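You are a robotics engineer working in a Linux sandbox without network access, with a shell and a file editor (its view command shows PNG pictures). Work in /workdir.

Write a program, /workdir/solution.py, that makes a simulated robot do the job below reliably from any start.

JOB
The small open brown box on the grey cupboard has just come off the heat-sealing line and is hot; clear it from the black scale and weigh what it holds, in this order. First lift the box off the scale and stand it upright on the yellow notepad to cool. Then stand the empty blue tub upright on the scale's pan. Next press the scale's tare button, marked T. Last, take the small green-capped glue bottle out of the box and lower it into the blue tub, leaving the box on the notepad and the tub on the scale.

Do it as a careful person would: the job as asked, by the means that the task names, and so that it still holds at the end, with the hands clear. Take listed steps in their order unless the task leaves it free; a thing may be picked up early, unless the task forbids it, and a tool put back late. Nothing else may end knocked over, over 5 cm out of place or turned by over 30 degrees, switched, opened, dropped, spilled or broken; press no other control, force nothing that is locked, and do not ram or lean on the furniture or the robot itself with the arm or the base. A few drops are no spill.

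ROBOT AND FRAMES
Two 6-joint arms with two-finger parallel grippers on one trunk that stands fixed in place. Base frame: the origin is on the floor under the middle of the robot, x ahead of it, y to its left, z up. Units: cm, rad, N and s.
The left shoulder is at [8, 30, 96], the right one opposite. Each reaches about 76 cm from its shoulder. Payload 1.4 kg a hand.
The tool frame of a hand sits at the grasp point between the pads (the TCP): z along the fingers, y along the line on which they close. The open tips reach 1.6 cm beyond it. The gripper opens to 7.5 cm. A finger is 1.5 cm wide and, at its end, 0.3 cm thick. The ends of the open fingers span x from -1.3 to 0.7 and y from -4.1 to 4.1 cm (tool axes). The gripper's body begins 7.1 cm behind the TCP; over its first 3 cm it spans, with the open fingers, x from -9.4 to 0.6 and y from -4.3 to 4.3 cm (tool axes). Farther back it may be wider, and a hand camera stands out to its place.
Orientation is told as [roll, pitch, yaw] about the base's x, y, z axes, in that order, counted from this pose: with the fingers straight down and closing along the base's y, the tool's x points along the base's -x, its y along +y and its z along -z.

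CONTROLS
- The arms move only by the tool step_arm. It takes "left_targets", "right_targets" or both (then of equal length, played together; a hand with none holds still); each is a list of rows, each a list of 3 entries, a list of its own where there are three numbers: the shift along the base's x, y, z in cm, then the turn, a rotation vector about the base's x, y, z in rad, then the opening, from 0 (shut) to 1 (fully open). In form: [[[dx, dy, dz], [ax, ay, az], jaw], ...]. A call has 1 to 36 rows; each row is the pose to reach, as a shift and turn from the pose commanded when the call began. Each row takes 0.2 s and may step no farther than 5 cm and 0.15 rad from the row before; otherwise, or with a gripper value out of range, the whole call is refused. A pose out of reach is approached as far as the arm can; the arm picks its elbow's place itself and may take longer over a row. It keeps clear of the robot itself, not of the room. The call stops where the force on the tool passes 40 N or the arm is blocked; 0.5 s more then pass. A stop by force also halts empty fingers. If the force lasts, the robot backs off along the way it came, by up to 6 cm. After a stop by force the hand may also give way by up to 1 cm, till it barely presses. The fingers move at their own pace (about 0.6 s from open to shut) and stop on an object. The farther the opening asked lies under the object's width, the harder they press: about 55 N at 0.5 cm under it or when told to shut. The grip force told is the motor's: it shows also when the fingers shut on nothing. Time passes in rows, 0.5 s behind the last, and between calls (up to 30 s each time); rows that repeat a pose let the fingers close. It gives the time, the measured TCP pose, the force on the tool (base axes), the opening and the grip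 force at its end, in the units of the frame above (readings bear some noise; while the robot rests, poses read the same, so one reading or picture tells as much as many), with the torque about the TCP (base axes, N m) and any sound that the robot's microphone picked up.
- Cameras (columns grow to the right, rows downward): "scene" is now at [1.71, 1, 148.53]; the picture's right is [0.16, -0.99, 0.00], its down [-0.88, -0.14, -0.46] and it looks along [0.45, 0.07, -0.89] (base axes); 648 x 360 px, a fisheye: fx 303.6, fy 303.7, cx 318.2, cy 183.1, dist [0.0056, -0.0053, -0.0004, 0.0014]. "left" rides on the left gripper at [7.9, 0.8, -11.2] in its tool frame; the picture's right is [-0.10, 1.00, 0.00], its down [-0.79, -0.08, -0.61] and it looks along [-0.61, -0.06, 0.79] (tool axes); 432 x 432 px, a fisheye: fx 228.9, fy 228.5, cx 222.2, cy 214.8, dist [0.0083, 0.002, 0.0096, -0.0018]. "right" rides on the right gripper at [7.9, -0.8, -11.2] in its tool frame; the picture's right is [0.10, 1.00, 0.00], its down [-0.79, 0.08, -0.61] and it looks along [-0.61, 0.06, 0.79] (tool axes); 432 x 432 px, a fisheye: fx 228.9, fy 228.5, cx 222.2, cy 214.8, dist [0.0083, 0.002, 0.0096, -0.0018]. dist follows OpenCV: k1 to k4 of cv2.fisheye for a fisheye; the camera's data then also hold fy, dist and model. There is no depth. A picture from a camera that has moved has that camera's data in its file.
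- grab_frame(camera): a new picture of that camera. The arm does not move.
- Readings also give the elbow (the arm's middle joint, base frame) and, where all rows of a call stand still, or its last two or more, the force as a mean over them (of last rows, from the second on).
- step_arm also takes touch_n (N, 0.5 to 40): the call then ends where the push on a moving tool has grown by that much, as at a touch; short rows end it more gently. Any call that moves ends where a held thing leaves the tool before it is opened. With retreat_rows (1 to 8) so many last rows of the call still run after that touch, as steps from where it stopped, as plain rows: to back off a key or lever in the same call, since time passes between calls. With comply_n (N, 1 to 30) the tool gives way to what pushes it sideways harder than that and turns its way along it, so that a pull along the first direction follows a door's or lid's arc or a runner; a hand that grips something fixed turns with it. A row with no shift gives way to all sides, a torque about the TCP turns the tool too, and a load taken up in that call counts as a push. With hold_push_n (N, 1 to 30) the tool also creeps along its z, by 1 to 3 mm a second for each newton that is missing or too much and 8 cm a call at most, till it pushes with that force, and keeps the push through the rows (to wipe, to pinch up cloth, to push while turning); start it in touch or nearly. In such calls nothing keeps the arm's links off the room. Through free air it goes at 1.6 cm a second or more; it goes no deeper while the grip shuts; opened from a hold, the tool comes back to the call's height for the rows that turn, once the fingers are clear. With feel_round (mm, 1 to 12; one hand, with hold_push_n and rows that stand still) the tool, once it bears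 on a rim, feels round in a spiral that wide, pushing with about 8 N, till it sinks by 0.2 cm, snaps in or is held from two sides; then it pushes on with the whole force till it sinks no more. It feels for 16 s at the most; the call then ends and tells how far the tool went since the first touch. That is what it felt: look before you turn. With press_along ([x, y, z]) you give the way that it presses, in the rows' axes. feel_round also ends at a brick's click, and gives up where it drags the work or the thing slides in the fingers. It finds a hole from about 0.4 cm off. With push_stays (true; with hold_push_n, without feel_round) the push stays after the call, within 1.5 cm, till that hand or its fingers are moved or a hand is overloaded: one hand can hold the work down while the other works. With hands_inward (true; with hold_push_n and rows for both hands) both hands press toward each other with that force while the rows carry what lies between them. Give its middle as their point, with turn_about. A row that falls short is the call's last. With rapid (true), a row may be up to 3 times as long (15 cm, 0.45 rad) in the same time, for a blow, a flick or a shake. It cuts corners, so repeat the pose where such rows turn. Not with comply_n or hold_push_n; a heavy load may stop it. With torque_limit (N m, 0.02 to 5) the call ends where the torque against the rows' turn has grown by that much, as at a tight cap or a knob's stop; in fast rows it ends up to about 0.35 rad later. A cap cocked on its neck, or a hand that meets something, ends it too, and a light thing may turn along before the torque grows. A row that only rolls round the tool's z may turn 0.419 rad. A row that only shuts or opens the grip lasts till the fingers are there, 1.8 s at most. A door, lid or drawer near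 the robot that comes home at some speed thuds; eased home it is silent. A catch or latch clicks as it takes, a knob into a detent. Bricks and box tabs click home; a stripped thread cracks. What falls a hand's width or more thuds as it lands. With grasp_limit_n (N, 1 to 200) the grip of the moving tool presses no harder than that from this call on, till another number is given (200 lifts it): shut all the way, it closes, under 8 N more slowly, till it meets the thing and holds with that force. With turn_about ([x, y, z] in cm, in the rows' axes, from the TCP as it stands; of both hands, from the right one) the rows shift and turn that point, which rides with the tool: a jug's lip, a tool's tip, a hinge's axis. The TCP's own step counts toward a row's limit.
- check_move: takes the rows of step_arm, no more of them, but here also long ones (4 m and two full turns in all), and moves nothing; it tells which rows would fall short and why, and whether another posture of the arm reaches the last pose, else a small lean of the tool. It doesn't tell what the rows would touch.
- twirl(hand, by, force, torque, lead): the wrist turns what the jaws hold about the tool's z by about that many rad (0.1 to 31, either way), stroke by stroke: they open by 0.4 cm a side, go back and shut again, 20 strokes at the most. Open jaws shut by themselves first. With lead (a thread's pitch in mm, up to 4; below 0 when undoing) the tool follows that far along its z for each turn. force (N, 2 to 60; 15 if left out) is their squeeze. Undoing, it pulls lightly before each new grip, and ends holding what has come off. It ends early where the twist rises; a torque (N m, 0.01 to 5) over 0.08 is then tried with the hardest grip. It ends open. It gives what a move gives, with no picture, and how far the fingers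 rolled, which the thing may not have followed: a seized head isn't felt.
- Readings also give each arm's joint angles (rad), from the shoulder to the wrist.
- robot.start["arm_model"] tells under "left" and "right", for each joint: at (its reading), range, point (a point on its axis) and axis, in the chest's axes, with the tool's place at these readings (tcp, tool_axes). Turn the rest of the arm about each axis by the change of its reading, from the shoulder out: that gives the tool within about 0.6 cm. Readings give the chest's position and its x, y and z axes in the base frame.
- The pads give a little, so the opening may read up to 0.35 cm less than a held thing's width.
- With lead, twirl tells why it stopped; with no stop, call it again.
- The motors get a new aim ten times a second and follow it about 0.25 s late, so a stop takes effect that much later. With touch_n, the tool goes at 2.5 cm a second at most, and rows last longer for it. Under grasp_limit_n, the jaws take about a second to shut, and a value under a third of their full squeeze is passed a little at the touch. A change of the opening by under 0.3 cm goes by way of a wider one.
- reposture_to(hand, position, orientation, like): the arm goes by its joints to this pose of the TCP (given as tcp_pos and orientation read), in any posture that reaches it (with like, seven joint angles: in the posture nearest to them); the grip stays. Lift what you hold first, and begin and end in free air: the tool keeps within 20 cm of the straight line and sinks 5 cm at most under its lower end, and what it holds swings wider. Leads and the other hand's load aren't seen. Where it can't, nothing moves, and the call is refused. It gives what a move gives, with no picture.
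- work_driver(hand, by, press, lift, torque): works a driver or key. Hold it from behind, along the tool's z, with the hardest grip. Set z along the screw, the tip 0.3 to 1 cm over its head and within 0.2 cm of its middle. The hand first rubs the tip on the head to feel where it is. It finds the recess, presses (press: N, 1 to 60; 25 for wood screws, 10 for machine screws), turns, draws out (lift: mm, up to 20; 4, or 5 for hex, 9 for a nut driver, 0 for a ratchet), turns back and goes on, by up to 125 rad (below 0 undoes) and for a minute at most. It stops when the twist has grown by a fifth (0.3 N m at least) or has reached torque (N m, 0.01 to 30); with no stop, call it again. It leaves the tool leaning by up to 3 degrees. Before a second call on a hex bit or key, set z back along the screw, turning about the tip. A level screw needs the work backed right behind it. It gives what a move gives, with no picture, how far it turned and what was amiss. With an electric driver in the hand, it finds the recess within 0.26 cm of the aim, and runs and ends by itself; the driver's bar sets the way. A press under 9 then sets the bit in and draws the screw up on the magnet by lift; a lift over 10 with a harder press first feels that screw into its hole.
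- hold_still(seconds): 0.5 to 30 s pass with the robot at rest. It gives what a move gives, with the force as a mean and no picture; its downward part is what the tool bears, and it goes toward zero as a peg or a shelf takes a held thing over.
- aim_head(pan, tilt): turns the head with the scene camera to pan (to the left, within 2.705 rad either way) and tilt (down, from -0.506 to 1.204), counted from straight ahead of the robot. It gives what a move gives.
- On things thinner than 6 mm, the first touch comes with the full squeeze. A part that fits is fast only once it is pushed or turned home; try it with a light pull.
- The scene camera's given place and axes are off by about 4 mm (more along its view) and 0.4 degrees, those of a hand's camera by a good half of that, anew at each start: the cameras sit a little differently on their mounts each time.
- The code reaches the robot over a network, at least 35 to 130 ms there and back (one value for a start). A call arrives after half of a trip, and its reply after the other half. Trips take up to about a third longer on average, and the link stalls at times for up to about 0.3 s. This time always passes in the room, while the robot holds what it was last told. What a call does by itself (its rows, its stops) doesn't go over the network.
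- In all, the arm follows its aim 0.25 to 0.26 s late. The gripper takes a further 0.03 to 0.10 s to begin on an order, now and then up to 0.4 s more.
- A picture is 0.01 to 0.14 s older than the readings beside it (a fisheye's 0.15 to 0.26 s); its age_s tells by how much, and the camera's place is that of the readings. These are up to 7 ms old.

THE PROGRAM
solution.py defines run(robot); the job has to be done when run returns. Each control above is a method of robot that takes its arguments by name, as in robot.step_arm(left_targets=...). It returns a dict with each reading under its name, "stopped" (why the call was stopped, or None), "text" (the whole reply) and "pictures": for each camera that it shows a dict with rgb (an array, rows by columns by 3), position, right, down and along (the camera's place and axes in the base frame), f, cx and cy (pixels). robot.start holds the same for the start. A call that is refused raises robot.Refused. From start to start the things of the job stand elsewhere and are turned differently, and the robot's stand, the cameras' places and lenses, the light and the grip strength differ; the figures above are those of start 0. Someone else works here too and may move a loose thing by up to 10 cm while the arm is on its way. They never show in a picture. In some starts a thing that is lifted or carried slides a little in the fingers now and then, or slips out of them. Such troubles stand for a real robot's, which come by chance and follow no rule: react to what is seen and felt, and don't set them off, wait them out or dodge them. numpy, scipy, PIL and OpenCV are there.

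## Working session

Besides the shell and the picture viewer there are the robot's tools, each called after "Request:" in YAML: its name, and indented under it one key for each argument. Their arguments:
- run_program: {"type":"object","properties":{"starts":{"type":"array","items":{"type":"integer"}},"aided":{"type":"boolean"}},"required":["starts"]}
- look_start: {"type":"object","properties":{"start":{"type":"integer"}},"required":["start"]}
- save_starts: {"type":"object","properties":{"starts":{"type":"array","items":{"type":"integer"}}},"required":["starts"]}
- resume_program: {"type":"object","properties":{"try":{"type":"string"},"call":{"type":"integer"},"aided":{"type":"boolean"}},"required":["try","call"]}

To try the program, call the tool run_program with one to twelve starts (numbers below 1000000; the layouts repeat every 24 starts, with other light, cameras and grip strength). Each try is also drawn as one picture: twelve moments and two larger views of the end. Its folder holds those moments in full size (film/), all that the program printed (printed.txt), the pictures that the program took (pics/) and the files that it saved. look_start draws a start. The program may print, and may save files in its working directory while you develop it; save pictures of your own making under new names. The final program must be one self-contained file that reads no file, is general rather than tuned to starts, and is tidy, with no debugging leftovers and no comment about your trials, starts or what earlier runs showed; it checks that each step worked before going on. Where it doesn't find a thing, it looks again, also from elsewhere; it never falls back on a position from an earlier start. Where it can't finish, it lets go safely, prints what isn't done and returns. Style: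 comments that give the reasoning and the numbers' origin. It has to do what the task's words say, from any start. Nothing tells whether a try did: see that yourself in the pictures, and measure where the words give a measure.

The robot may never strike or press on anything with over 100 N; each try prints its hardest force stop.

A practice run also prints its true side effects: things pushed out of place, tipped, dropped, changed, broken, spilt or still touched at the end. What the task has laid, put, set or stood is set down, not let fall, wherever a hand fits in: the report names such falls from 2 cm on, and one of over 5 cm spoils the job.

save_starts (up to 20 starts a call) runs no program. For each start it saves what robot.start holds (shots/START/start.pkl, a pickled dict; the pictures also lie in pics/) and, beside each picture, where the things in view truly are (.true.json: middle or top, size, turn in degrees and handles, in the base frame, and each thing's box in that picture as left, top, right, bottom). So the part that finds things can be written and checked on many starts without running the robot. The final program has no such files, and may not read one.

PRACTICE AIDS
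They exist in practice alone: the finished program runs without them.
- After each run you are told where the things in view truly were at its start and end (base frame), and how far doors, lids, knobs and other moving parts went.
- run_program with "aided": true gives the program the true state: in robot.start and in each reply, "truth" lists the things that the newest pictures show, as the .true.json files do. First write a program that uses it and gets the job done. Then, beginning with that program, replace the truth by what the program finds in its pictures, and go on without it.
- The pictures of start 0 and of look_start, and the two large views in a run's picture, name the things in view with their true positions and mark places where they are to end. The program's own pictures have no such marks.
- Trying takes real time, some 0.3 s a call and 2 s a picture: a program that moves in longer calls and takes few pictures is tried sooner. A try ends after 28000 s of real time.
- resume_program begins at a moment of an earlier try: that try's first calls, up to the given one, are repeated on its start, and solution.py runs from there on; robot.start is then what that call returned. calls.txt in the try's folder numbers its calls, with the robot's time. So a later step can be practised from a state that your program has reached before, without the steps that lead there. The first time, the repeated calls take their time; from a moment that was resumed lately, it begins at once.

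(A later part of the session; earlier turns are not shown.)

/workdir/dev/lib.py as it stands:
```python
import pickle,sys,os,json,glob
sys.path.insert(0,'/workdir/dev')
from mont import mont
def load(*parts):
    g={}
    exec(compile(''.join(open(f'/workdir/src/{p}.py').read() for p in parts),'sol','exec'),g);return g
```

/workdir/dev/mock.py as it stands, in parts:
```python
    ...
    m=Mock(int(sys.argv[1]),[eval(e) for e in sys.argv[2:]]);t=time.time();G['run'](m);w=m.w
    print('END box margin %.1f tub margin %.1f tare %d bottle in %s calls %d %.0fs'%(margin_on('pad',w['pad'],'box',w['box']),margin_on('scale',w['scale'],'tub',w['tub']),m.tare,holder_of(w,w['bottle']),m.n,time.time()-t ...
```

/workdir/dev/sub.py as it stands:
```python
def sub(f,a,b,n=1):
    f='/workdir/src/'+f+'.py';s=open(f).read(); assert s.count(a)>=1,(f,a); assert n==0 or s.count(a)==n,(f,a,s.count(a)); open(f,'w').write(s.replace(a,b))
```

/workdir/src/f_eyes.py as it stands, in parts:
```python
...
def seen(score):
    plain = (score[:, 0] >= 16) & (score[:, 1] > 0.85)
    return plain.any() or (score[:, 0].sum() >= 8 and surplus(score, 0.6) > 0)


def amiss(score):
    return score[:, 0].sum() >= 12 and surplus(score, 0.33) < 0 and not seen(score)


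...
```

View /workdir/dev/z.png

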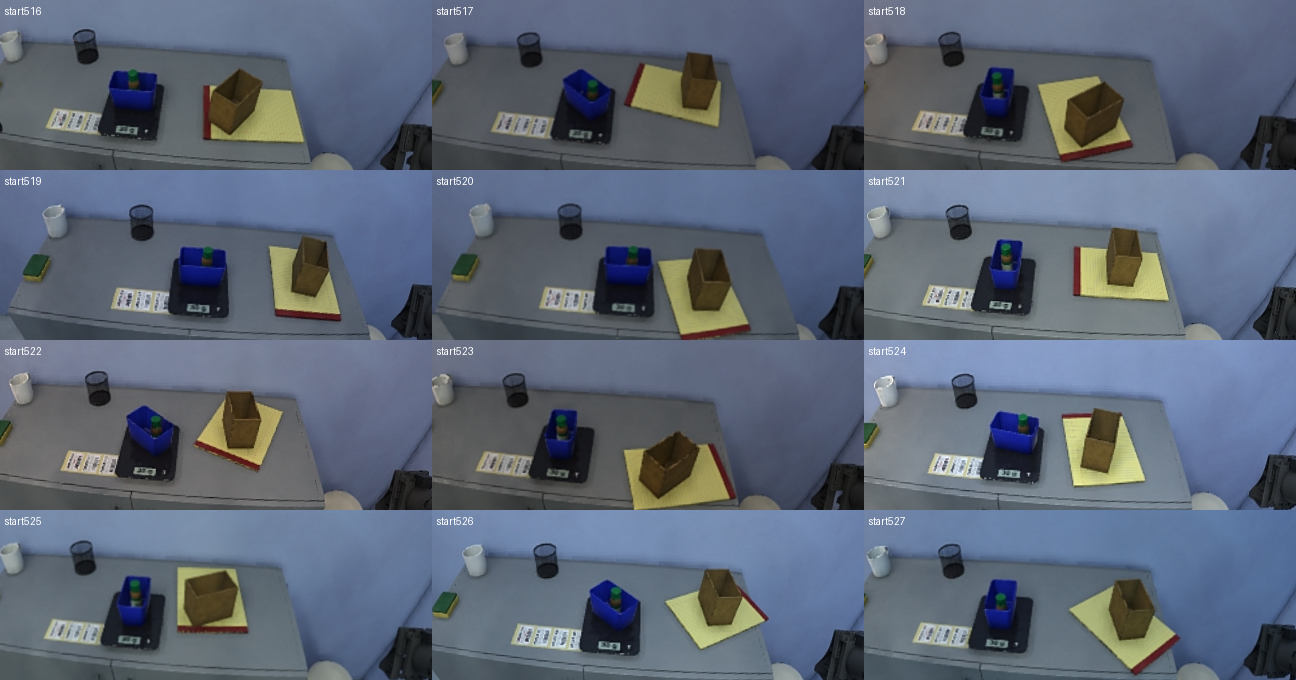

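Request:
run_program:
  starts: [7201,7203,7205,7207,7209,7211,7213,7215,7217,7219,7221,7223]

```text
start 7201: the program ran to its end; ended at 363 s after 235 calls; force stops 0; side effects: none; picture: runs/026_start7201/film.png
truly, at the start (base frame, cm): small open box middle [64.8, 11.5, 89.9], turned 0.0 degrees; notepad middle [65.1, -25.2, 82.4], turned 103.0 degrees; blue tub middle [69.1, 40.1, 86.4], turned -142.0 degrees; kitchen scale pan top [64.8, 11.5, 83.8], turned -90.0 degrees; kitchen scale tare button middle [54.4, 6.0, 83.9], slid to -0.0 (shut 0.0, open 0.2); glue bottle middle [64.8, 11.5, 89.4], turned 0.0 degrees; blue tray top [69.1, 40.1, 82.4], turned -142.0 degrees; shipping label middle [57.0, 28.7, 82.0], turned 0.0 degrees; crossed-out label middle [57.0, 34.1, 82.1], turned 0.0 degrees; label backing sheet middle [57.0, 26.0, 82.0], turned 0.0 degrees; shipping label middle [57.0, 23.3, 82.0], turned 0.0 degrees; left grey cupboard door middle [47.7, 42.3, 65.0], turned to 0.0 degrees (shut 0.0, open 108.0); kitchen scale middle [63.0, 11.5, 82.9], turned -90.0 degrees; right grey cupboard door middle [47.7, -12.3, 65.0], turned to 0.0 degrees (shut 0.0, open 108.0); lid middle [64.8, 11.5, 94.0], turned 0.0 degrees; sponge middle [64.5, 65.8, 83.6]
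truly, at the end (base frame, cm): small open box middle [65.0, -25.2, 88.9], turned 2.0 degrees; notepad middle [65.1, -25.2, 82.4], turned 103.0 degrees; blue tub middle [65.7, 11.4, 88.2], turned 179.0 degrees; kitchen scale pan top [64.8, 11.5, 83.8], turned -90.0 degrees; kitchen scale tare button middle [54.4, 6.0, 83.9], slid to -0.0 (shut 0.0, open 0.2); glue bottle middle [63.7, 11.9, 89.5], turned 38.0 degrees; blue tray top [65.7, 11.4, 84.2], turned 179.0 degrees; crossed-out label middle [57.0, 34.1, 82.0], turned 0.0 degrees; shipping label middle [57.0, 28.7, 82.0], turned 0.0 degrees; label backing sheet middle [57.0, 26.0, 82.0], turned 0.0 degrees; shipping label middle [57.0, 23.3, 82.0], turned 0.0 degrees; sponge middle [64.5, 65.8, 83.6]; left grey cupboard door middle [47.7, 42.3, 65.0], turned to 0.0 degrees (shut 0.0, open 108.0)
truly, parts that move: kitchen scale tare button slides from 0 (shut) to 2 (open) mm: -0 at the start, -0 to 2 on the way, -0 at the end; left grey cupboard door turns from 0 (shut) to 108 (open) degrees: 0 at the start, 0 to 0 on the way, 0 at the end; right grey cupboard door turns from 0 (shut) to 108 (open) degrees: 0 at the start, 0 to 0 on the way, 0 at the end
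Setback: The tub is not where it was.
Done: the box is on the notepad, and the bottle is in the tub on the tared scale.

start 7203: the program ran to its end; ended at 427 s after 276 calls; force stops 0; side effects: none; picture: runs/026_start7203/film.png
truly, at the start (base frame, cm): small open box middle [69.8, 18.6, 89.9], turned 0.0 degrees; notepad middle [73.2, -12.7, 82.4], turned 12.0 degrees; blue tub middle [75.3, 41.0, 86.4], turned -29.0 degrees; kitchen scale pan top [69.8, 18.6, 83.8], turned -90.0 degrees; kitchen scale tare button middle [59.4, 13.1, 83.9], slid to -0.0 (shut 0.0, open 0.2); shipping label middle [62.0, 27.9, 82.1], turned 0.0 degrees; shipping label middle [62.0, 33.3, 82.1], turned 0.0 degrees; label backing sheet middle [62.0, 36.0, 82.0], turned 0.0 degrees; shipping label middle [62.0, 38.7, 82.1], turned 0.0 degrees; crossed-out label middle [62.0, 44.1, 82.1], turned 0.0 degrees; kitchen scale middle [68.0, 18.6, 82.9], turned -90.0 degrees; lid middle [69.8, 18.6, 94.0], turned 0.0 degrees; left grey cupboard door middle [52.7, 52.3, 65.0], turned to 0.0 degrees (shut 0.0, open 108.0); right grey cupboard door middle [52.7, -2.3, 65.0], turned to 0.0 degrees (shut 0.0, open 108.0)
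truly, at the end (base frame, cm): small open box middle [68.6, -7.7, 88.9], turned -58.0 degrees; notepad middle [73.2, -12.7, 82.4], turned 12.0 degrees; blue tub middle [70.8, 18.8, 88.2], turned 0.0 degrees; kitchen scale pan top [69.8, 18.6, 83.8], turned -90.0 degrees; kitchen scale tare button middle [59.4, 13.1, 83.9], slid to -0.0 (shut 0.0, open 0.2); glue bottle middle [71.4, 18.9, 89.5], turned -51.0 degrees; blue tray top [70.8, 18.8, 84.2], turned 0.0 degrees; crossed-out label middle [62.0, 44.1, 82.1], turned 0.0 degrees; shipping label middle [62.0, 38.7, 82.1], turned 0.0 degrees; label backing sheet middle [62.0, 36.0, 82.0], turned 0.0 degrees; shipping label middle [62.0, 33.3, 82.1], turned 0.0 degrees; shipping label middle [62.0, 27.9, 82.1], turned 0.0 degrees
truly, parts that move: kitchen scale tare button slides from 0 (shut) to 2 (open) mm: -0 at the start, -0 to 2 on the way, -0 at the end; left grey cupboard door turns from 0 (shut) to 108 (open) degrees: 0 at the start, 0 to 0 on the way, 0 at the end; right grey cupboard door turns from 0 (shut) to 108 (open) degrees: 0 at the start, 0 to 0 on the way, 0 at the end
Done: the box is on the notepad, and the bottle is in the tub on the tared scale.

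start 7205: the program ran to its end; ended at 332 s after 233 calls; force stops 0; side effects: none; picture: runs/026_start7205/film.png
truly, at the start (base frame, cm): small open box middle [64.8, 13.4, 89.9], turned 0.0 degrees; notepad middle [62.9, -12.6, 82.4], turned 96.0 degrees; blue tub middle [68.8, 36.1, 86.4], turned -72.0 degrees; kitchen scale pan top [64.8, 13.4, 83.8], turned -90.0 degrees; kitchen scale tare button middle [54.4, 7.9, 83.9], slid to -0.0 (shut 0.0, open 0.2); glue bottle middle [64.8, 13.4, 89.4], turned 0.0 degrees; blue tray top [68.8, 36.1, 82.4], turned -72.0 degrees; shipping label middle [57.0, 28.3, 82.1], turned 0.0 degrees; label backing sheet middle [57.0, 31.0, 82.0], turned 0.0 degrees; shipping label middle [57.0, 33.7, 82.1], turned 0.0 degrees; shipping label middle [57.0, 22.9, 82.1], turned 0.0 degrees; crossed-out label middle [57.0, 39.1, 82.1], turned 0.0 degrees; kitchen scale middle [63.0, 13.4, 82.9], turned -90.0 degrees; lid middle [64.8, 13.4, 94.0], turned 0.0 degrees; left grey cupboard door middle [47.7, 47.3, 65.0], turned to 0.0 degrees (shut 0.0, open 108.0); right grey cupboard door middle [47.7, -7.3, 65.0], turned to 0.0 degrees (shut 0.0, open 108.0)
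truly, at the end (base frame, cm): small open box middle [58.4, -12.3, 88.9], turned -25.0 degrees; notepad middle [62.9, -12.6, 82.4], turned 96.0 degrees; blue tub middle [65.9, 13.1, 88.2], turned -91.0 degrees; kitchen scale pan top [64.8, 13.4, 83.8], turned -90.0 degrees; kitchen scale tare button middle [54.4, 7.9, 83.9], slid to -0.0 (shut 0.0, open 0.2); glue bottle middle [66.5, 13.1, 89.5], turned 8.0 degrees; blue tray top [65.9, 13.1, 84.2], turned -91.0 degrees; crossed-out label middle [57.0, 39.1, 82.1], turned 0.0 degrees; shipping label middle [57.0, 33.7, 82.1], turned 0.0 degrees; label backing sheet middle [57.0, 31.0, 82.0], turned 0.0 degrees; shipping label middle [57.0, 28.3, 82.1], turned 0.0 degrees; shipping label middle [57.0, 22.9, 82.1], turned 0.0 degrees; left grey cupboard door middle [47.7, 47.3, 65.0], turned to 0.0 degrees (shut 0.0, open 108.0)
truly, parts that move: kitchen scale tare button slides from 0 (shut) to 2 (open) mm: -0 at the start, -0 to 2 on the way, -0 at the end; left grey cupboard door turns from 0 (shut) to 108 (open) degrees: 0 at the start, 0 to 0 on the way, 0 at the end; right grey cupboard door turns from 0 (shut) to 108 (open) degrees: 0 at the start, 0 to 0 on the way, 0 at the end
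Done: the box is on the notepad, and the bottle is in the tub on the tared scale.

start 7207: the program ran to its end; ended at 417 s after 274 calls; force stops 0; side effects: none; picture: runs/026_start7207/film.png
truly, at the start (base frame, cm): small open box middle [64.8, 12.6, 89.9], turned 0.0 degrees; notepad middle [64.3, -19.5, 82.4], turned 13.0 degrees; blue tub middle [74.7, 39.6, 86.4], turned -108.0 degrees; kitchen scale pan top [64.8, 12.6, 83.8], turned -90.0 degrees; kitchen scale tare button middle [54.4, 7.1, 83.9], slid to -0.0 (shut 0.0, open 0.2); glue bottle middle [64.8, 12.6, 89.4], turned 0.0 degrees; shipping label middle [57.0, 28.7, 82.0], turned 0.0 degrees; crossed-out label middle [57.0, 34.1, 82.0], turned 0.0 degrees; label backing sheet middle [57.0, 26.0, 82.0], turned 0.0 degrees; shipping label middle [57.0, 23.3, 82.0], turned 0.0 degrees; left grey cupboard door middle [47.7, 42.3, 65.0], turned to 0.0 degrees (shut 0.0, open 108.0); kitchen scale middle [63.0, 12.6, 82.9], turned -90.0 degrees; right grey cupboard door middle [47.7, -12.3, 65.0], turned to 0.0 degrees (shut 0.0, open 108.0); lid middle [64.8, 12.6, 94.0], turned 0.0 degrees; sponge middle [64.5, 65.8, 83.6]
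truly, at the end (base frame, cm): small open box middle [61.2, -15.9, 88.9], turned -65.0 degrees; notepad middle [64.3, -19.5, 82.4], turned 13.0 degrees; blue tub middle [65.6, 12.5, 88.2], turned -91.0 degrees; kitchen scale pan top [64.8, 12.6, 83.8], turned -90.0 degrees; kitchen scale tare button middle [54.4, 7.1, 83.9], slid to -0.0 (shut 0.0, open 0.2); glue bottle middle [65.8, 12.5, 89.5], turned -42.0 degrees; blue tray top [65.6, 12.5, 84.2], turned -91.0 degrees; crossed-out label middle [57.0, 34.1, 82.0], turned 0.0 degrees; shipping label middle [57.0, 28.7, 82.0], turned 0.0 degrees; label backing sheet middle [57.0, 26.0, 82.0], turned 0.0 degrees; shipping label middle [57.0, 23.3, 82.0], turned 0.0 degrees; sponge middle [64.5, 65.8, 83.6]; left grey cupboard door middle [47.7, 42.3, 65.0], turned to 0.0 degrees (shut 0.0, open 108.0)
truly, parts that move: kitchen scale tare button slides from 0 (shut) to 2 (open) mm: -0 at the start, -0 to 2 on the way, -0 at the end; left grey cupboard door turns from 0 (shut) to 108 (open) degrees: 0 at the start, 0 to 0 on the way, 0 at the end; right grey cupboard door turns from 0 (shut) to 108 (open) degrees: 0 at the start, 0 to 0 on the way, 0 at the end
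Done: the box is on the notepad, and the bottle is in the tub on the tared scale.

start 7209: the program ran to its end; ended at 309 s after 214 calls; force stops 0; side effects: none; picture: runs/026_start7209/film.png
truly, at the start (base frame, cm): small open box middle [64.8, 18.3, 89.9], turned 0.0 degrees; notepad middle [71.8, -8.6, 82.4], turned -109.0 degrees; blue tub middle [67.3, 41.6, 86.4], turned 113.0 degrees; kitchen scale pan top [64.8, 18.3, 83.8], turned -90.0 degrees; kitchen scale tare button middle [54.4, 12.8, 83.9], slid to -0.0 (shut 0.0, open 0.2); glue bottle middle [64.8, 18.3, 89.4], turned 0.0 degrees; blue tray top [67.3, 41.6, 82.4], turned 113.0 degrees; shipping label middle [57.0, 27.9, 82.1], turned 0.0 degrees; shipping label middle [57.0, 33.3, 82.1], turned 0.0 degrees; label backing sheet middle [57.0, 36.0, 82.0], turned 0.0 degrees; shipping label middle [57.0, 38.7, 82.1], turned 0.0 degrees; crossed-out label middle [57.0, 44.1, 82.1], turned 0.0 degrees; kitchen scale middle [63.0, 18.3, 82.9], turned -90.0 degrees; lid middle [64.8, 18.3, 94.0], turned 0.0 degrees; left grey cupboard door middle [47.7, 52.3, 65.0], turned to 0.0 degrees (shut 0.0, open 108.0); right grey cupboard door middle [47.7, -2.3, 65.0], turned to 0.0 degrees (shut 0.0, open 108.0)
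truly, at the end (base frame, cm): small open box middle [67.0, -2.3, 88.9], turned -19.0 degrees; notepad middle [71.8, -8.6, 82.4], turned -109.0 degrees; blue tub middle [65.8, 18.1, 88.2], turned 89.0 degrees; kitchen scale pan top [64.8, 18.3, 83.8], turned -90.0 degrees; kitchen scale tare button middle [54.4, 12.8, 83.9], slid to -0.0 (shut 0.0, open 0.2); glue bottle middle [64.9, 18.2, 89.5], turned -11.0 degrees; blue tray top [65.8, 18.1, 84.2], turned 89.0 degrees; crossed-out label middle [57.0, 44.1, 82.1], turned 0.0 degrees; shipping label middle [57.0, 38.7, 82.1], turned 0.0 degrees; label backing sheet middle [57.0, 36.0, 82.0], turned 0.0 degrees; shipping label middle [57.0, 33.3, 82.1], turned 0.0 degrees; shipping label middle [57.0, 27.9, 82.1], turned 0.0 degrees; lid middle [65.0, 18.2, 94.1], turned -11.0 degrees
truly, parts that move: kitchen scale tare button slides from 0 (shut) to 2 (open) mm: -0 at the start, -0 to 2 on the way, -0 at the end; left grey cupboard door turns from 0 (shut) to 108 (open) degrees: 0 at the start, 0 to 0 on the way, 0 at the end; right grey cupboard door turns from 0 (shut) to 108 (open) degrees: 0 at the start, 0 to 0 on the way, 0 at the end
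Done: the box is on the notepad, and the bottle is in the tub on the tared scale.

start 7211: the program ran to its end; ended at 490 s after 334 calls; force stops 0; side effects: none; picture: runs/026_start7211/film.png
truly, at the start (base frame, cm): small open box middle [64.8, 14.7, 89.9], turned 0.0 degrees; notepad middle [76.5, -10.8, 82.4], turned -96.0 degrees; blue tub middle [68.8, 43.9, 86.4], turned -7.0 degrees; kitchen scale pan top [64.8, 14.7, 83.8], turned -90.0 degrees; kitchen scale tare button middle [54.4, 9.2, 83.9], slid to -0.0 (shut 0.0, open 0.2); glue bottle middle [64.8, 14.7, 89.4], turned 0.0 degrees; blue tray top [68.8, 43.9, 82.4], turned -7.0 degrees; label backing sheet middle [57.0, 31.0, 82.0], turned 0.0 degrees; shipping label middle [57.0, 28.3, 82.0], turned 0.0 degrees; shipping label middle [57.0, 33.7, 82.1], turned 0.0 degrees; shipping label middle [57.0, 22.9, 82.0], turned 0.0 degrees; crossed-out label middle [57.0, 39.1, 82.1], turned 0.0 degrees; kitchen scale middle [63.0, 14.7, 82.9], turned -90.0 degrees; lid middle [64.8, 14.7, 94.0], turned 0.0 degrees; left grey cupboard door middle [47.7, 47.3, 65.0], turned to 0.0 degrees (shut 0.0, open 108.0); right grey cupboard door middle [47.7, -7.3, 65.0], turned to 0.0 degrees (shut 0.0, open 108.0)
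truly, at the end (base frame, cm): small open box middle [70.9, -13.7, 88.9], turned 5.0 degrees; notepad middle [76.5, -10.8, 82.4], turned -96.0 degrees; blue tub middle [65.1, 15.0, 88.2], turned 2.0 degrees; kitchen scale pan top [64.8, 14.7, 83.8], turned -90.0 degrees; kitchen scale tare button middle [54.4, 9.2, 83.9], slid to -0.0 (shut 0.0, open 0.2); glue bottle middle [65.5, 15.1, 89.5], turned 32.0 degrees; blue tray top [65.1, 15.0, 84.2], turned 2.0 degrees; crossed-out label middle [57.0, 39.1, 82.1], turned 0.0 degrees; shipping label middle [57.0, 33.7, 82.0], turned 0.0 degrees; label backing sheet middle [57.0, 31.0, 82.0], turned 0.0 degrees; shipping label middle [57.0, 28.3, 82.0], turned 0.0 degrees; shipping label middle [57.0, 22.9, 82.0], turned 0.0 degrees
truly, parts that move: kitchen scale tare button slides from 0 (shut) to 2 (open) mm: -0 at the start, -0 to 2 on the way, -0 at the end; left grey cupboard door turns from 0 (shut) to 108 (open) degrees: 0 at the start, 0 to 0 on the way, 0 at the end; right grey cupboard door turns from 0 (shut) to 108 (open) degrees: 0 at the start, 0 to 0 on the way, 0 at the end
Done: the box is on the notepad, and the bottle is in the tub on the tared scale.

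start 7213: the program ran to its end; ended at 515 s after 353 calls; force stops 0; side effects: none; picture: runs/026_start7213/film.png
truly, at the start (base frame, cm): small open box middle [64.8, 10.7, 89.9], turned 0.0 degrees; notepad middle [75.5, -17.5, 82.4], turned -13.0 degrees; blue tub middle [75.2, 32.6, 86.4], turned 96.0 degrees; kitchen scale pan top [64.8, 10.7, 83.8], turned -90.0 degrees; kitchen scale tare button middle [54.4, 5.2, 83.9], slid to -0.0 (shut 0.0, open 0.2); glue bottle middle [64.8, 10.7, 89.4], turned 0.0 degrees; blue tray top [75.2, 32.6, 82.4], turned 96.0 degrees; shipping label middle [57.0, 28.7, 82.0], turned 0.0 degrees; crossed-out label middle [57.0, 34.1, 82.1], turned 0.0 degrees; label backing sheet middle [57.0, 26.0, 82.0], turned 0.0 degrees; shipping label middle [57.0, 23.3, 82.0], turned 0.0 degrees; left grey cupboard door middle [47.7, 42.3, 65.0], turned to 0.0 degrees (shut 0.0, open 108.0); right grey cupboard door middle [47.7, -12.3, 65.0], turned to 0.0 degrees (shut 0.0, open 108.0); kitchen scale middle [63.0, 10.7, 82.9], turned -90.0 degrees; lid middle [64.8, 10.7, 94.0], turned 0.0 degrees; sponge middle [64.5, 65.8, 83.6]
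truly, at the end (base frame, cm): small open box middle [71.6, -23.0, 88.9], turned -120.0 degrees; notepad middle [75.5, -17.5, 82.4], turned -13.0 degrees; blue tub middle [65.2, 10.3, 88.2], turned 90.0 degrees; kitchen scale pan top [64.8, 10.7, 83.8], turned -90.0 degrees; kitchen scale tare button middle [54.4, 5.2, 83.9], slid to -0.0 (shut 0.0, open 0.2); glue bottle middle [65.1, 10.2, 89.5], turned -61.0 degrees; blue tray top [65.2, 10.3, 84.2], turned 90.0 degrees; crossed-out label middle [57.0, 34.1, 82.1], turned 0.0 degrees; shipping label middle [57.0, 28.7, 82.0], turned 0.0 degrees; label backing sheet middle [57.0, 26.0, 82.0], turned 0.0 degrees; shipping label middle [57.0, 23.3, 82.0], turned 0.0 degrees; shipping label middle [57.0, 17.9, 82.0], turned 0.0 degrees; left grey cupboard door middle [47.7, 42.3, 65.0], turned to 0.0 degrees (shut 0.0, open 108.0); sponge middle [64.5, 65.8, 83.6]
truly, parts that move: kitchen scale tare button slides from 0 (shut) to 2 (open) mm: -0 at the start, -0 to 2 on the way, -0 at the end; left grey cupboard door turns from 0 (shut) to 108 (open) degrees: 0 at the start, 0 to 0 on the way, 0 at the end; right grey cupboard door turns from 0 (shut) to 108 (open) degrees: 0 at the start, 0 to 0 on the way, 0 at the end
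Done: the box is on the notepad, and the bottle is in the tub on the tared scale.

start 7215: the program ran to its end; ended at 327 s after 225 calls; force stops 0; side effects: none; picture: runs/026_start7215/film.png
truly, at the start (base frame, cm): small open box middle [64.8, -2.0, 89.9], turned 0.0 degrees; notepad middle [68.7, -35.7, 82.4], turned 86.0 degrees; blue tub middle [73.9, 31.2, 86.4], turned -70.0 degrees; kitchen scale pan top [64.8, -2.0, 83.8], turned -90.0 degrees; kitchen scale tare button middle [54.4, -7.5, 83.9], slid to -0.0 (shut 0.0, open 0.2); glue bottle middle [64.8, -2.0, 89.4], turned 0.0 degrees; blue tray top [73.9, 31.2, 82.4], turned -70.0 degrees; crossed-out label middle [57.0, 19.1, 82.0], turned 0.0 degrees; shipping label middle [57.0, 13.7, 82.0], turned 0.0 degrees; right grey cupboard door middle [47.7, -27.3, 65.0], turned to 0.0 degrees (shut 0.0, open 108.0); left grey cupboard door middle [47.7, 27.3, 65.0], turned to 0.0 degrees (shut 0.0, open 108.0); label backing sheet middle [57.0, 11.0, 82.0], turned 0.0 degrees; shipping label middle [57.0, 8.3, 82.0], turned 0.0 degrees; shipping label middle [57.0, 2.9, 82.0], turned 0.0 degrees; sponge middle [64.5, 50.8, 83.6]; kitchen scale middle [63.0, -2.0, 82.9], turned -90.0 degrees
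truly, at the end (base frame, cm): small open box middle [69.0, -35.7, 88.9], turned -13.0 degrees; notepad middle [68.7, -35.7, 82.4], turned 86.0 degrees; blue tub middle [65.7, -2.2, 88.2], turned -100.0 degrees; kitchen scale pan top [64.8, -2.0, 83.8], turned -90.0 degrees; kitchen scale tare button middle [54.4, -7.5, 83.9], slid to -0.0 (shut 0.0, open 0.2); glue bottle middle [65.3, -3.6, 89.5], turned 29.0 degrees; blue tray top [65.7, -2.2, 84.2], turned -100.0 degrees; sponge middle [64.5, 50.8, 83.6]; crossed-out label middle [57.0, 19.1, 82.0], turned 0.0 degrees
truly, parts that move: kitchen scale tare button slides from 0 (shut) to 2 (open) mm: -0 at the start, -0 to 2 on the way, -0 at the end; right grey cupboard door turns from 0 (shut) to 108 (open) degrees: 0 at the start, 0 to 0 on the way, 0 at the end; left grey cupboard door turns from 0 (shut) to 108 (open) degrees: 0 at the start, 0 to 0 on the way, 0 at the end
Done: the box is on the notepad, and the bottle is in the tub on the tared scale.

start 7217: the program ran to its end; ended at 417 s after 279 calls; force stops 0; side effects: none; picture: runs/026_start7217/film.png
truly, at the start (base frame, cm): small open box middle [64.8, 13.6, 89.9], turned 0.0 degrees; notepad middle [71.5, -21.9, 82.4], turned -1.0 degrees; blue tub middle [68.3, 37.0, 86.4], turned -133.0 degrees; kitchen scale pan top [64.8, 13.6, 83.8], turned -90.0 degrees; kitchen scale tare button middle [54.4, 8.1, 83.9], slid to -0.0 (shut 0.0, open 0.2); glue bottle middle [64.8, 13.6, 89.4], turned 0.0 degrees; blue tray top [68.3, 37.0, 82.4], turned -133.0 degrees; shipping label middle [57.0, 28.7, 82.0], turned 0.0 degrees; label backing sheet middle [57.0, 26.0, 82.0], turned 0.0 degrees; crossed-out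 label middle [57.0, 34.1, 82.0], turned 0.0 degrees; shipping label middle [57.0, 23.3, 82.0], turned 0.0 degrees; left grey cupboard door middle [47.7, 42.3, 65.0], turned to 0.0 degrees (shut 0.0, open 108.0); kitchen scale middle [63.0, 13.6, 82.9], turned -90.0 degrees; lid middle [64.8, 13.6, 94.0], turned 0.0 degrees; right grey cupboard door middle [47.7, -12.3, 65.0], turned to 0.0 degrees (shut 0.0, open 108.0); sponge middle [64.5, 65.8, 83.6]
truly, at the end (base frame, cm): small open box middle [72.0, -22.0, 88.9], turned -2.0 degrees; notepad middle [71.5, -21.9, 82.4], turned -1.0 degrees; blue tub middle [66.0, 13.0, 88.2], turned 179.0 degrees; kitchen scale pan top [64.8, 13.6, 83.8], turned -90.0 degrees; kitchen scale tare button middle [54.4, 8.1, 83.9], slid to -0.0 (shut 0.0, open 0.2); glue bottle middle [66.5, 13.0, 89.5], turned 39.0 degrees; blue tray top [66.0, 13.0, 84.2], turned 179.0 degrees; crossed-out label middle [57.0, 34.1, 82.0], turned 0.0 degrees; shipping label middle [57.0, 28.7, 82.0], turned 0.0 degrees; label backing sheet middle [57.0, 26.0, 82.0], turned 0.0 degrees; shipping label middle [57.0, 23.3, 82.0], turned 0.0 degrees; left grey cupboard door middle [47.7, 42.3, 65.0], turned to 0.0 degrees (shut 0.0, open 108.0); sponge middle [64.5, 65.8, 83.6]; lid middle [66.5, 13.0, 94.1], turned 39.0 degrees
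truly, parts that move: kitchen scale tare button slides from 0 (shut) to 2 (open) mm: -0 at the start, -0 to 2 on the way, -0 at the end; left grey cupboard door turns from 0 (shut) to 108 (open) degrees: 0 at the start, 0 to 0 on the way, 0 at the end; right grey cupboard door turns from 0 (shut) to 108 (open) degrees: 0 at the start, 0 to 0 on the way, 0 at the end
Done: the box is on the notepad, and the bottle is in the tub on the tared scale.

start 7219: the program ran to its end; ended at 564 s after 378 calls; force stops 0; side effects: none; picture: runs/026_start7219/film.png
truly, at the start (base frame, cm): small open box middle [64.8, 16.9, 89.9], turned 0.0 degrees; notepad middle [58.6, -17.7, 82.4], turned -169.0 degrees; blue tub middle [73.4, 36.1, 86.4], turned 3.0 degrees; kitchen scale pan top [64.8, 16.9, 83.8], turned -90.0 degrees; kitchen scale tare button middle [54.4, 11.4, 83.9], slid to -0.0 (shut 0.0, open 0.2); glue bottle middle [64.8, 16.9, 89.4], turned 0.0 degrees; shipping label middle [57.0, 28.3, 82.0], turned 0.0 degrees; label backing sheet middle [57.0, 31.0, 82.0], turned 0.0 degrees; shipping label middle [57.0, 33.7, 82.0], turned 0.0 degrees; shipping label middle [57.0, 22.9, 82.0], turned 0.0 degrees; crossed-out label middle [57.0, 39.1, 82.1], turned 0.0 degrees; kitchen scale middle [63.0, 16.9, 82.9], turned -90.0 degrees; lid middle [64.8, 16.9, 94.0], turned 0.0 degrees; left grey cupboard door middle [47.7, 47.3, 65.0], turned to 0.0 degrees (shut 0.0, open 108.0); right grey cupboard door middle [47.7, -7.3, 65.0], turned to 0.0 degrees (shut 0.0, open 108.0)
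truly, at the end (base frame, cm): small open box middle [58.9, -18.1, 88.9], turned 49.0 degrees; notepad middle [58.6, -17.7, 82.4], turned -169.0 degrees; blue tub middle [65.3, 17.3, 88.2], turned 3.0 degrees; kitchen scale pan top [64.8, 16.9, 83.8], turned -90.0 degrees; kitchen scale tare button middle [54.4, 11.4, 83.9], slid to -0.0 (shut 0.0, open 0.2); glue bottle middle [65.6, 16.9, 89.5], turned -55.0 degrees; blue tray top [65.3, 17.3, 84.2], turned 3.0 degrees; crossed-out label middle [57.0, 39.1, 82.0], turned 0.0 degrees; shipping label middle [57.0, 33.7, 82.0], turned 0.0 degrees; label backing sheet middle [57.0, 31.0, 82.0], turned 0.0 degrees; shipping label middle [57.0, 28.3, 82.0], turned 0.0 degrees; left grey cupboard door middle [47.7, 47.3, 65.0], turned to 0.0 degrees (shut 0.0, open 108.0); lid middle [65.6, 16.9, 94.1], turned -55.0 degrees
truly, parts that move: kitchen scale tare button slides from 0 (shut) to 2 (open) mm: -0 at the start, -0 to 2 on the way, -0 at the end; left grey cupboard door turns from 0 (shut) to 108 (open) degrees: 0 at the start, 0 to 0 on the way, 0 at the end; right grey cupboard door turns from 0 (shut) to 108 (open) degrees: 0 at the start, 0 to 0 on the way, 0 at the end
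The bottle has slipped out of the fingers.
Setback: The right arm's move was cut short (stopped in row 12 (right hand): the held thing left the tool; the commanded pose is now the measured one).
Done: the box is on the notepad, and the bottle is in the tub on the tared scale.

start 7221: the program ran to its end; ended at 444 s after 283 calls; force stops 0; side effects: none; picture: runs/026_start7221/film.png
truly, at the start (base frame, cm): small open box middle [64.8, 15.9, 89.9], turned 0.0 degrees; notepad middle [75.4, -6.7, 82.4], turned 94.0 degrees; blue tub middle [74.3, 36.9, 86.4], turned 44.0 degrees; kitchen scale pan top [64.8, 15.9, 83.8], turned -90.0 degrees; kitchen scale tare button middle [54.4, 10.4, 83.9], slid to -0.0 (shut 0.0, open 0.2); glue bottle middle [64.8, 15.9, 89.4], turned 0.0 degrees; label backing sheet middle [57.0, 31.0, 82.0], turned 0.0 degrees; shipping label middle [57.0, 28.3, 82.0], turned 0.0 degrees; shipping label middle [57.0, 33.7, 82.0], turned 0.0 degrees; shipping label middle [57.0, 22.9, 82.0], turned 0.0 degrees; crossed-out label middle [57.0, 39.1, 82.1], turned 0.0 degrees; kitchen scale middle [63.0, 15.9, 82.9], turned -90.0 degrees; lid middle [64.8, 15.9, 94.0], turned 0.0 degrees; left grey cupboard door middle [47.7, 47.3, 65.0], turned to 0.0 degrees (shut 0.0, open 108.0); right grey cupboard door middle [47.7, -7.3, 65.0], turned to 0.0 degrees (shut 0.0, open 108.0)
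truly, at the end (base frame, cm): small open box middle [68.1, -6.1, 88.9], turned -66.0 degrees; notepad middle [75.4, -6.7, 82.4], turned 94.0 degrees; blue tub middle [65.2, 15.6, 88.2], turned -1.0 degrees; kitchen scale pan top [64.8, 15.9, 83.8], turned -90.0 degrees; kitchen scale tare button middle [54.4, 10.4, 83.9], slid to -0.0 (shut 0.0, open 0.2); glue bottle middle [65.2, 15.6, 89.5], turned -42.0 degrees; blue tray top [65.2, 15.7, 84.2], turned -1.0 degrees; crossed-out label middle [57.0, 39.1, 82.1], turned 0.0 degrees; shipping label middle [57.0, 33.7, 82.0], turned 0.0 degrees; label backing sheet middle [57.0, 31.0, 82.0], turned 0.0 degrees; shipping label middle [57.0, 28.3, 82.0], turned 0.0 degrees; lid middle [65.2, 15.6, 94.1], turned -42.0 degrees; left grey cupboard door middle [47.7, 47.3, 65.0], turned to 0.0 degrees (shut 0.0, open 108.0)
truly, parts that move: kitchen scale tare button slides from 0 (shut) to 2 (open) mm: -0 at the start, -0 to 2 on the way, -0 at the end; left grey cupboard door turns from 0 (shut) to 108 (open) degrees: 0 at the start, 0 to 0 on the way, 0 at the end; right grey cupboard door turns from 0 (shut) to 108 (open) degrees: 0 at the start, 0 to 0 on the way, 0 at the end
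Done: the box is on the notepad, and the bottle is in the tub on the tared scale.

start 7223: the program ran to its end; ended at 470 s after 334 calls; force stops 0; side effects: none; picture: runs/026_start7223/film.png
truly, at the start (base frame, cm): small open box middle [64.8, 16.3, 89.9], turned 0.0 degrees; notepad middle [65.8, -21.1, 82.4], turned 129.0 degrees; blue tub middle [68.3, 40.2, 86.4], turned 134.0 degrees; kitchen scale pan top [64.8, 16.3, 83.8], turned -90.0 degrees; kitchen scale tare button middle [54.4, 10.8, 83.9], slid to -0.0 (shut 0.0, open 0.2); glue bottle middle [64.8, 16.3, 89.4], turned 0.0 degrees; label backing sheet middle [57.0, 31.0, 82.0], turned 0.0 degrees; shipping label middle [57.0, 28.3, 82.0], turned 0.0 degrees; shipping label middle [57.0, 33.7, 82.0], turned 0.0 degrees; shipping label middle [57.0, 22.9, 82.0], turned 0.0 degrees; crossed-out label middle [57.0, 39.1, 82.1], turned 0.0 degrees; kitchen scale middle [63.0, 16.3, 82.9], turned -90.0 degrees; lid middle [64.8, 16.3, 94.0], turned 0.0 degrees; left grey cupboard door middle [47.7, 47.3, 65.0], turned to 0.0 degrees (shut 0.0, open 108.0); right grey cupboard door middle [47.7, -7.3, 65.0], turned to 0.0 degrees (shut 0.0, open 108.0)
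truly, at the end (base frame, cm): small open box middle [66.7, -21.3, 88.9], turned 9.0 degrees; notepad middle [65.8, -21.1, 82.4], turned 129.0 degrees; blue tub middle [65.5, 15.9, 88.2], turned 90.0 degrees; kitchen scale pan top [64.8, 16.3, 83.8], turned -90.0 degrees; kitchen scale tare button middle [54.4, 10.8, 83.9], slid to -0.0 (shut 0.0, open 0.2); glue bottle middle [66.0, 15.7, 89.5], turned 39.0 degrees; blue tray top [65.5, 15.9, 84.2], turned 90.0 degrees; crossed-out label middle [57.0, 39.1, 82.0], turned 0.0 degrees; shipping label middle [57.0, 33.7, 82.0], turned 0.0 degrees; label backing sheet middle [57.0, 31.0, 82.0], turned 0.0 degrees; shipping label middle [57.0, 28.3, 82.0], turned 0.0 degrees; left grey cupboard door middle [47.7, 47.3, 65.0], turned to 0.0 degrees (shut 0.0, open 108.0); lid middle [66.0, 15.7, 94.1], turned 39.0 degrees
truly, parts that move: kitchen scale tare button slides from 0 (shut) to 2 (open) mm: -0 at the start, -0 to 2 on the way, -0 at the end; left grey cupboard door turns from 0 (shut) to 108 (open) degrees: 0 at the start, 0 to 0 on the way, 0 at the end; right grey cupboard door turns from 0 (shut) to 108 (open) degrees: 0 at the start, 0 to 0 on the way, 0 at the end
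Done: the box is on the notepad, and the bottle is in the tub on the tared scale.
```

```bash
cd /workdir/dev && cat > strip.py <<'E'
"""strip.py RUN_START [lo hi]: the head's pictures taken with both arms parked"""
import sys,glob,os
from PIL import Image,ImageDraw
rows=[]
for a in sys.argv[1:]:
    d=glob.glob('/workdir/runs/*_start%s'%a)[-1]+'/pics/';fs=sorted(glob.glob(d+'*_scene.png'))[1:]
    fs=[f for f in fs if not any(os.path.exists(d+'%03d_%s.png'%(int(f[len(d):len(d)+3])+1,s)) for s in('left','right'))]
    rows+=[(a,f) for f in fs]
W,H=260,150;n=5
im=Image.new('RGB',(W*n,H*-(-len(rows)//n)))
for i,(a,f) in enumerate(rows):
    q=Image.open(f).convert('RGB').crop((240,115,500,265));ImageDraw.Draw(q).text((3,3),a+' '+f[-13:-10],fill='white');im.paste(q,(W*(i%n),H*(i//n)))
im.save('z.png')
E
python3 strip.py 7213 7219 7223
```

```text
(no output)
```

View /workdir/dev/z.png

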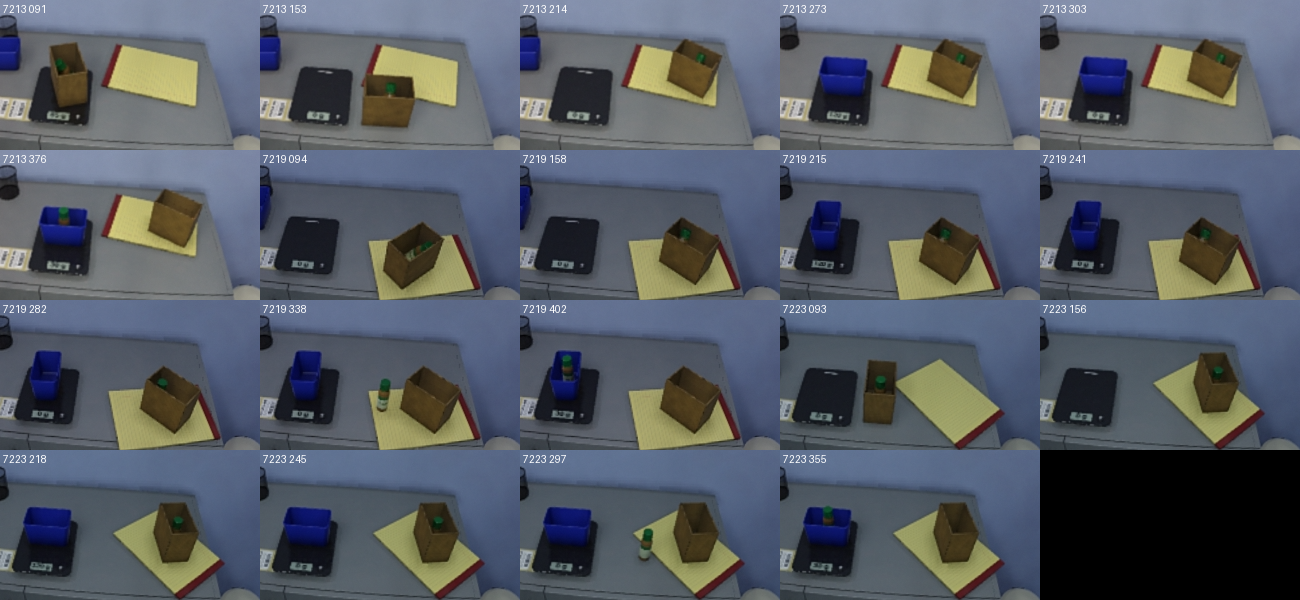

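```bash
cd /workdir/dev && export OMP_NUM_THREADS=1 && python3 - <<'E'
from sub import sub
sub('g_job','''f"The {arm.name} arm's move was cut short ({stopped}).")''','''f"The {arm.name} arm's move was cut short ({stopped or 'its load is gone'}).")''')
sub('c_vision','''        """Colours are told as multiples of the cupboard's grey, which takes out light and cast."""
''','''        """Colours are told as multiples of the cupboard's grey, which takes out light and cast.

        That grey is the median of the colourless spots on the top's middle part. Each limit below
        parts a thing's measured colour from those of the things that can lie next to it.
        """
''')
sub('f_eyes','''    """The places all over the cupboard's top that suit a thing's colour best."""
''','''    """The places all over the cupboard's top, as far as the arms reach, that suit a thing's colour best."""
''')
sub('f_eyes','''        self.carried = []
''','''        self.carried, self.scores = [], {}
''')
sub('f_eyes','''def seen(score):
''','''def seen(score):
    """A well-placed outline has some 90 % of its points on an edge, a misplaced one under a third."""
''')
sub('f_eyes','''def amiss(score):
''','''def amiss(score):
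    """Enough of the outline should show to tell that the thing is not there."""
''')
sub('e_plan','''# A world is a dict of the things' poses. A grip is the tool's pose in the thing's frame.
''','''# A world is a dict of the things' poses. A grip is the tool's pose in the thing's frame.
# The things stand near the end of the arms' reach, so grips, places and ways are chosen together, by
# the sum of their prices. Prices only rank choices: a roomy grip with a bent arm costs about 1, and
# a shallow bite, a narrow gap or a nearly straight arm each about as much as setting down on the way.
''')
sub('g_job','''        aside = 0.15 if name == "bottle" else 0.25
''','''        # The hand stops 2.2 and 0.7 cm over the rims, each time by more than the last look can be off.
        # Jaws that shut off centre would push the thing over, and the slim bottle most easily.
        aside = 0.15 if name == "bottle" else 0.25
''')
sub('g_job','''        stalled = 0
''','''        # It stands once two steps of 0.4 cm near the goal have hardly sunk it, or once the tool is
        # farther over its aim than friction can hold it. The aim then rises to take off that press.
        stalled = 0
''')
E
./build.sh final && awk 'length>125' ../solution.py | wc -l && python3 mock.py 13 "slip('tub',1.0)" | grep -v "^#" | tail -8; diff <(cd ../src_old6; cat a_geom.py b_things.py c_vision.py d_arm.py e_plan.py f_eyes.py g_job.py) ../solution.py | grep -c '^[<>]'
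```

```text
1674 solution.py
0
Setback: Not found: tub.
Setback: Not found: tub.
Setback: Not found: tub.
Setback: Not found: tub.
Setback: Not found: tub.
Setback: Not found: tub.
Not done: standing the tub on the scale; taring the scale; lowering the bottle into the tub.
END box margin 3.2 tub margin -38.7 tare 0 bottle in box calls 112 80s
21
```

```bash
cd /workdir/dev && export OMP_NUM_THREADS=1 && sed -i "s/^    print('END box margin/    print('tub at',w['tub'][:3,3],'lean',lean_of(w['tub']));print('END box margin/" mock.py && python3 mock.py 13 "slip('tub',1.0)" | cut -c1-170 | awk '/PLAN tub/{p=1} p' | awk 'NR<=22 || /tub at|END/'
```

```text
PLAN tub left > [64.8 10.7 83.8] gap 3.8 pitch 60 yaw 3 grip [-6.1  0.5  7.8] span 48.7/41.9 price 9.4
#82 l dh0.2/0.4 tub[36:100,178:98](-0.5 -0.0 0.0) lag[0. 0. 0.] off[-2.65 -0.15  4.9 ]/0
#87 l dh0.0/0.3 tub[34:100,184:97](-0.5 -0.1 0.0) lag[0. 0. 0.] off[-1.82 -0.18  3.04]/0
#93 l dh0.2/0.4 tub[27:100,141:98](-0.4 -0.1 0.0) lag[0. 0. 0.] off[ 0.03 -0.06  0.14]/0
      [mock] tub let go 1.2 high
   call 95 stopped: the held thing left the tool
The tub has slipped out of the fingers.
Setback: The left arm's move was cut short (the held thing left the tool).
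#104 - tub![45:0](42.1 -5.2 -13.6)
#107 - tub![45:0](42.1 -5.2 -13.6)
#110 - tub![45:0](42.1 -5.2 -13.6)
#115 l dh0.2/0.3 tub![26:0,84:0](35.7 10.2 -15.0) lag[0. 0. 0.] off[-21.42 -25.01  17.04]/40
#122 r dh0.4/0.3 tub![45:0,58:0](41.9 -5.2 -13.8) lag[0. 0. 0.] off[-48.05 -24.13  17.26]/28
Setback: Not found: tub.
#129 - tub![45:0](41.9 -5.2 -13.8)
#132 - tub![45:0](41.9 -5.2 -13.8)
#135 - tub![45:0](41.9 -5.2 -13.8)
#140 l dh0.1/0.1 tub![26:0,84:0](35.5 10.3 -15.2) lag[0. 0. 0.] off[-21.38 -24.99  17.15]/40
#147 r dh0.0/0.1 tub![45:0,60:0](41.8 -5.3 -13.9) lag[0. 0. 0.] off[-47.67 -24.39  17.16]/28
Setback: Not found: tub.
#154 - tub![45:0](41.8 -5.3 -13.9)
#157 - tub![45:0](41.8 -5.3 -13.9)
tub at [32.24 38.35 96.13] lean 0.17981888013646927
END box margin 3.2 tub margin -38.7 tare 0 bottle in box calls 112 71s
```

```bash
cd /workdir/dev && export OMP_NUM_THREADS=1 && cat gaps.py | head -20; python3 - <<'E'
import pickle,glob,numpy as np
lows=[];empt=[]
for d in sorted(glob.glob('/workdir/runs/*/log.pkl')):
    if d.split('/')[-2][:3] not in ('013','014','019','022','023'): continue
    log,looks=pickle.load(open(d,'rb'));cur={'left':[], 'right':[]};jaw={'left':1,'right':1}
    for i,(nm,a,r) in enumerate(log):
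        for s in cur:
            if nm=='step_arm' and s+'_targets' in a: jaw[s]=a[s+'_targets'][-1][2]
            if s+'_finger_gap' in r:
                if jaw[s]==0: cur[s].append((r[s+'_finger_gap'],i))
                elif cur[s]:
                    g=np.array([x[0] for x in cur[s]])
                    if g[0]<0.08: empt.append(g.max())
                    elif g[0]<1.5: lows.append((g.min(),g[0],d.split('/')[-2],cur[s][0][1],np.round(g[:12],2).tolist() if g.min()<.13 else ''))
                    cur[s]=[]
lows.sort();print(len(lows),'empty max',np.percentile(empt,[50,90,100]))
for x in lows[:12]: print(x)
E
```

```text
from see import *
# gaps.py RUNS : gap/force while the box is held, and the bottle's state in the box's frame at the end
for d in sorted(sum([glob.glob('/workdir/runs/%s_start*'%r) for r in sys.argv[1:]],[])):
    log,looks=pickle.load(open(d+'/log.pkl','rb'));G=[];F=[];odd=[];state=None;first=None
    for i,(nm,a,r) in enumerate(log):
        if nm!='step_arm' or 'truth' not in r: continue
        side='left' if 'left_targets' in a else 'right';rows=a[side+'_targets'];T={t['name']:t for t in r['truth']}
        b=T.get('small open box');g=T.get('lid');gap=r[side+'_finger_gap']
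        if b and rows[-1][2]==0 and .08<gap<1 and norm(np.array(r[side+'_tcp_pos'])-b['centre'])<11:
            G.append(gap);F.append(r[side+'_finger_force'])
            if abs(gap-.2)>.045 or abs(F[-1]-np.median(F))>4: odd.append('%d:%.2f/%.0f'%(i,gap,F[-1]))
        if b and g and g.get('tilt',0)>18 and b.get('tilt',0)<4:
            p=turn([0,0,-rad(b['yaw'])])@(np.array(g['centre'])-b['centre'])+[0,0,6.1]
            if abs(p[0])<6.5 and abs(p[1])<4 and p[2]<10.2:
                state='%s t%d'%(p.round(1),g['tilt']);first=first or '%d %s'%(i,state)
    print(os.path.basename(d),'gap %.2f F %.0f'%(np.median(G),np.median(F)) if G else '',*odd[:8],'| TOPPLE %s -> %s'%(first,state) if state else '')
129 empty max [0.   0.02 0.04]
(np.float64(0.0), np.float64(0.25), '014_start215', 180, [0.25, 0.23, 0.23, 0.23, 0.23, 0.23, 0.23, 0.0, 0.0, 0.0, 0.0, 0.0])
(np.float64(0.15), np.float64(0.15), '022_start401', 43, '')
(np.float64(0.16), np.float64(0.16), '019_start330', 46, '')
(np.float64(0.17), np.float64(0.17), '014_start201', 45, '')
(np.float64(0.17), np.float64(0.17), '022_start315', 101, '')
(np.float64(0.17), np.float64(0.2), '013_start104', 44, '')
(np.float64(0.17), np.float64(0.22), '023_start419', 45, '')
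(np.float64(0.18), np.float64(0.18), '013_start113', 47, '')
(np.float64(0.18), np.float64(0.18), '014_start106', 43, '')
(np.float64(0.18), np.float64(0.18), '014_start211', 43, '')
(np.float64(0.18), np.float64(0.18), '014_start215', 100, '')
(np.float64(0.18), np.float64(0.18), '019_start323', 45, '')
```

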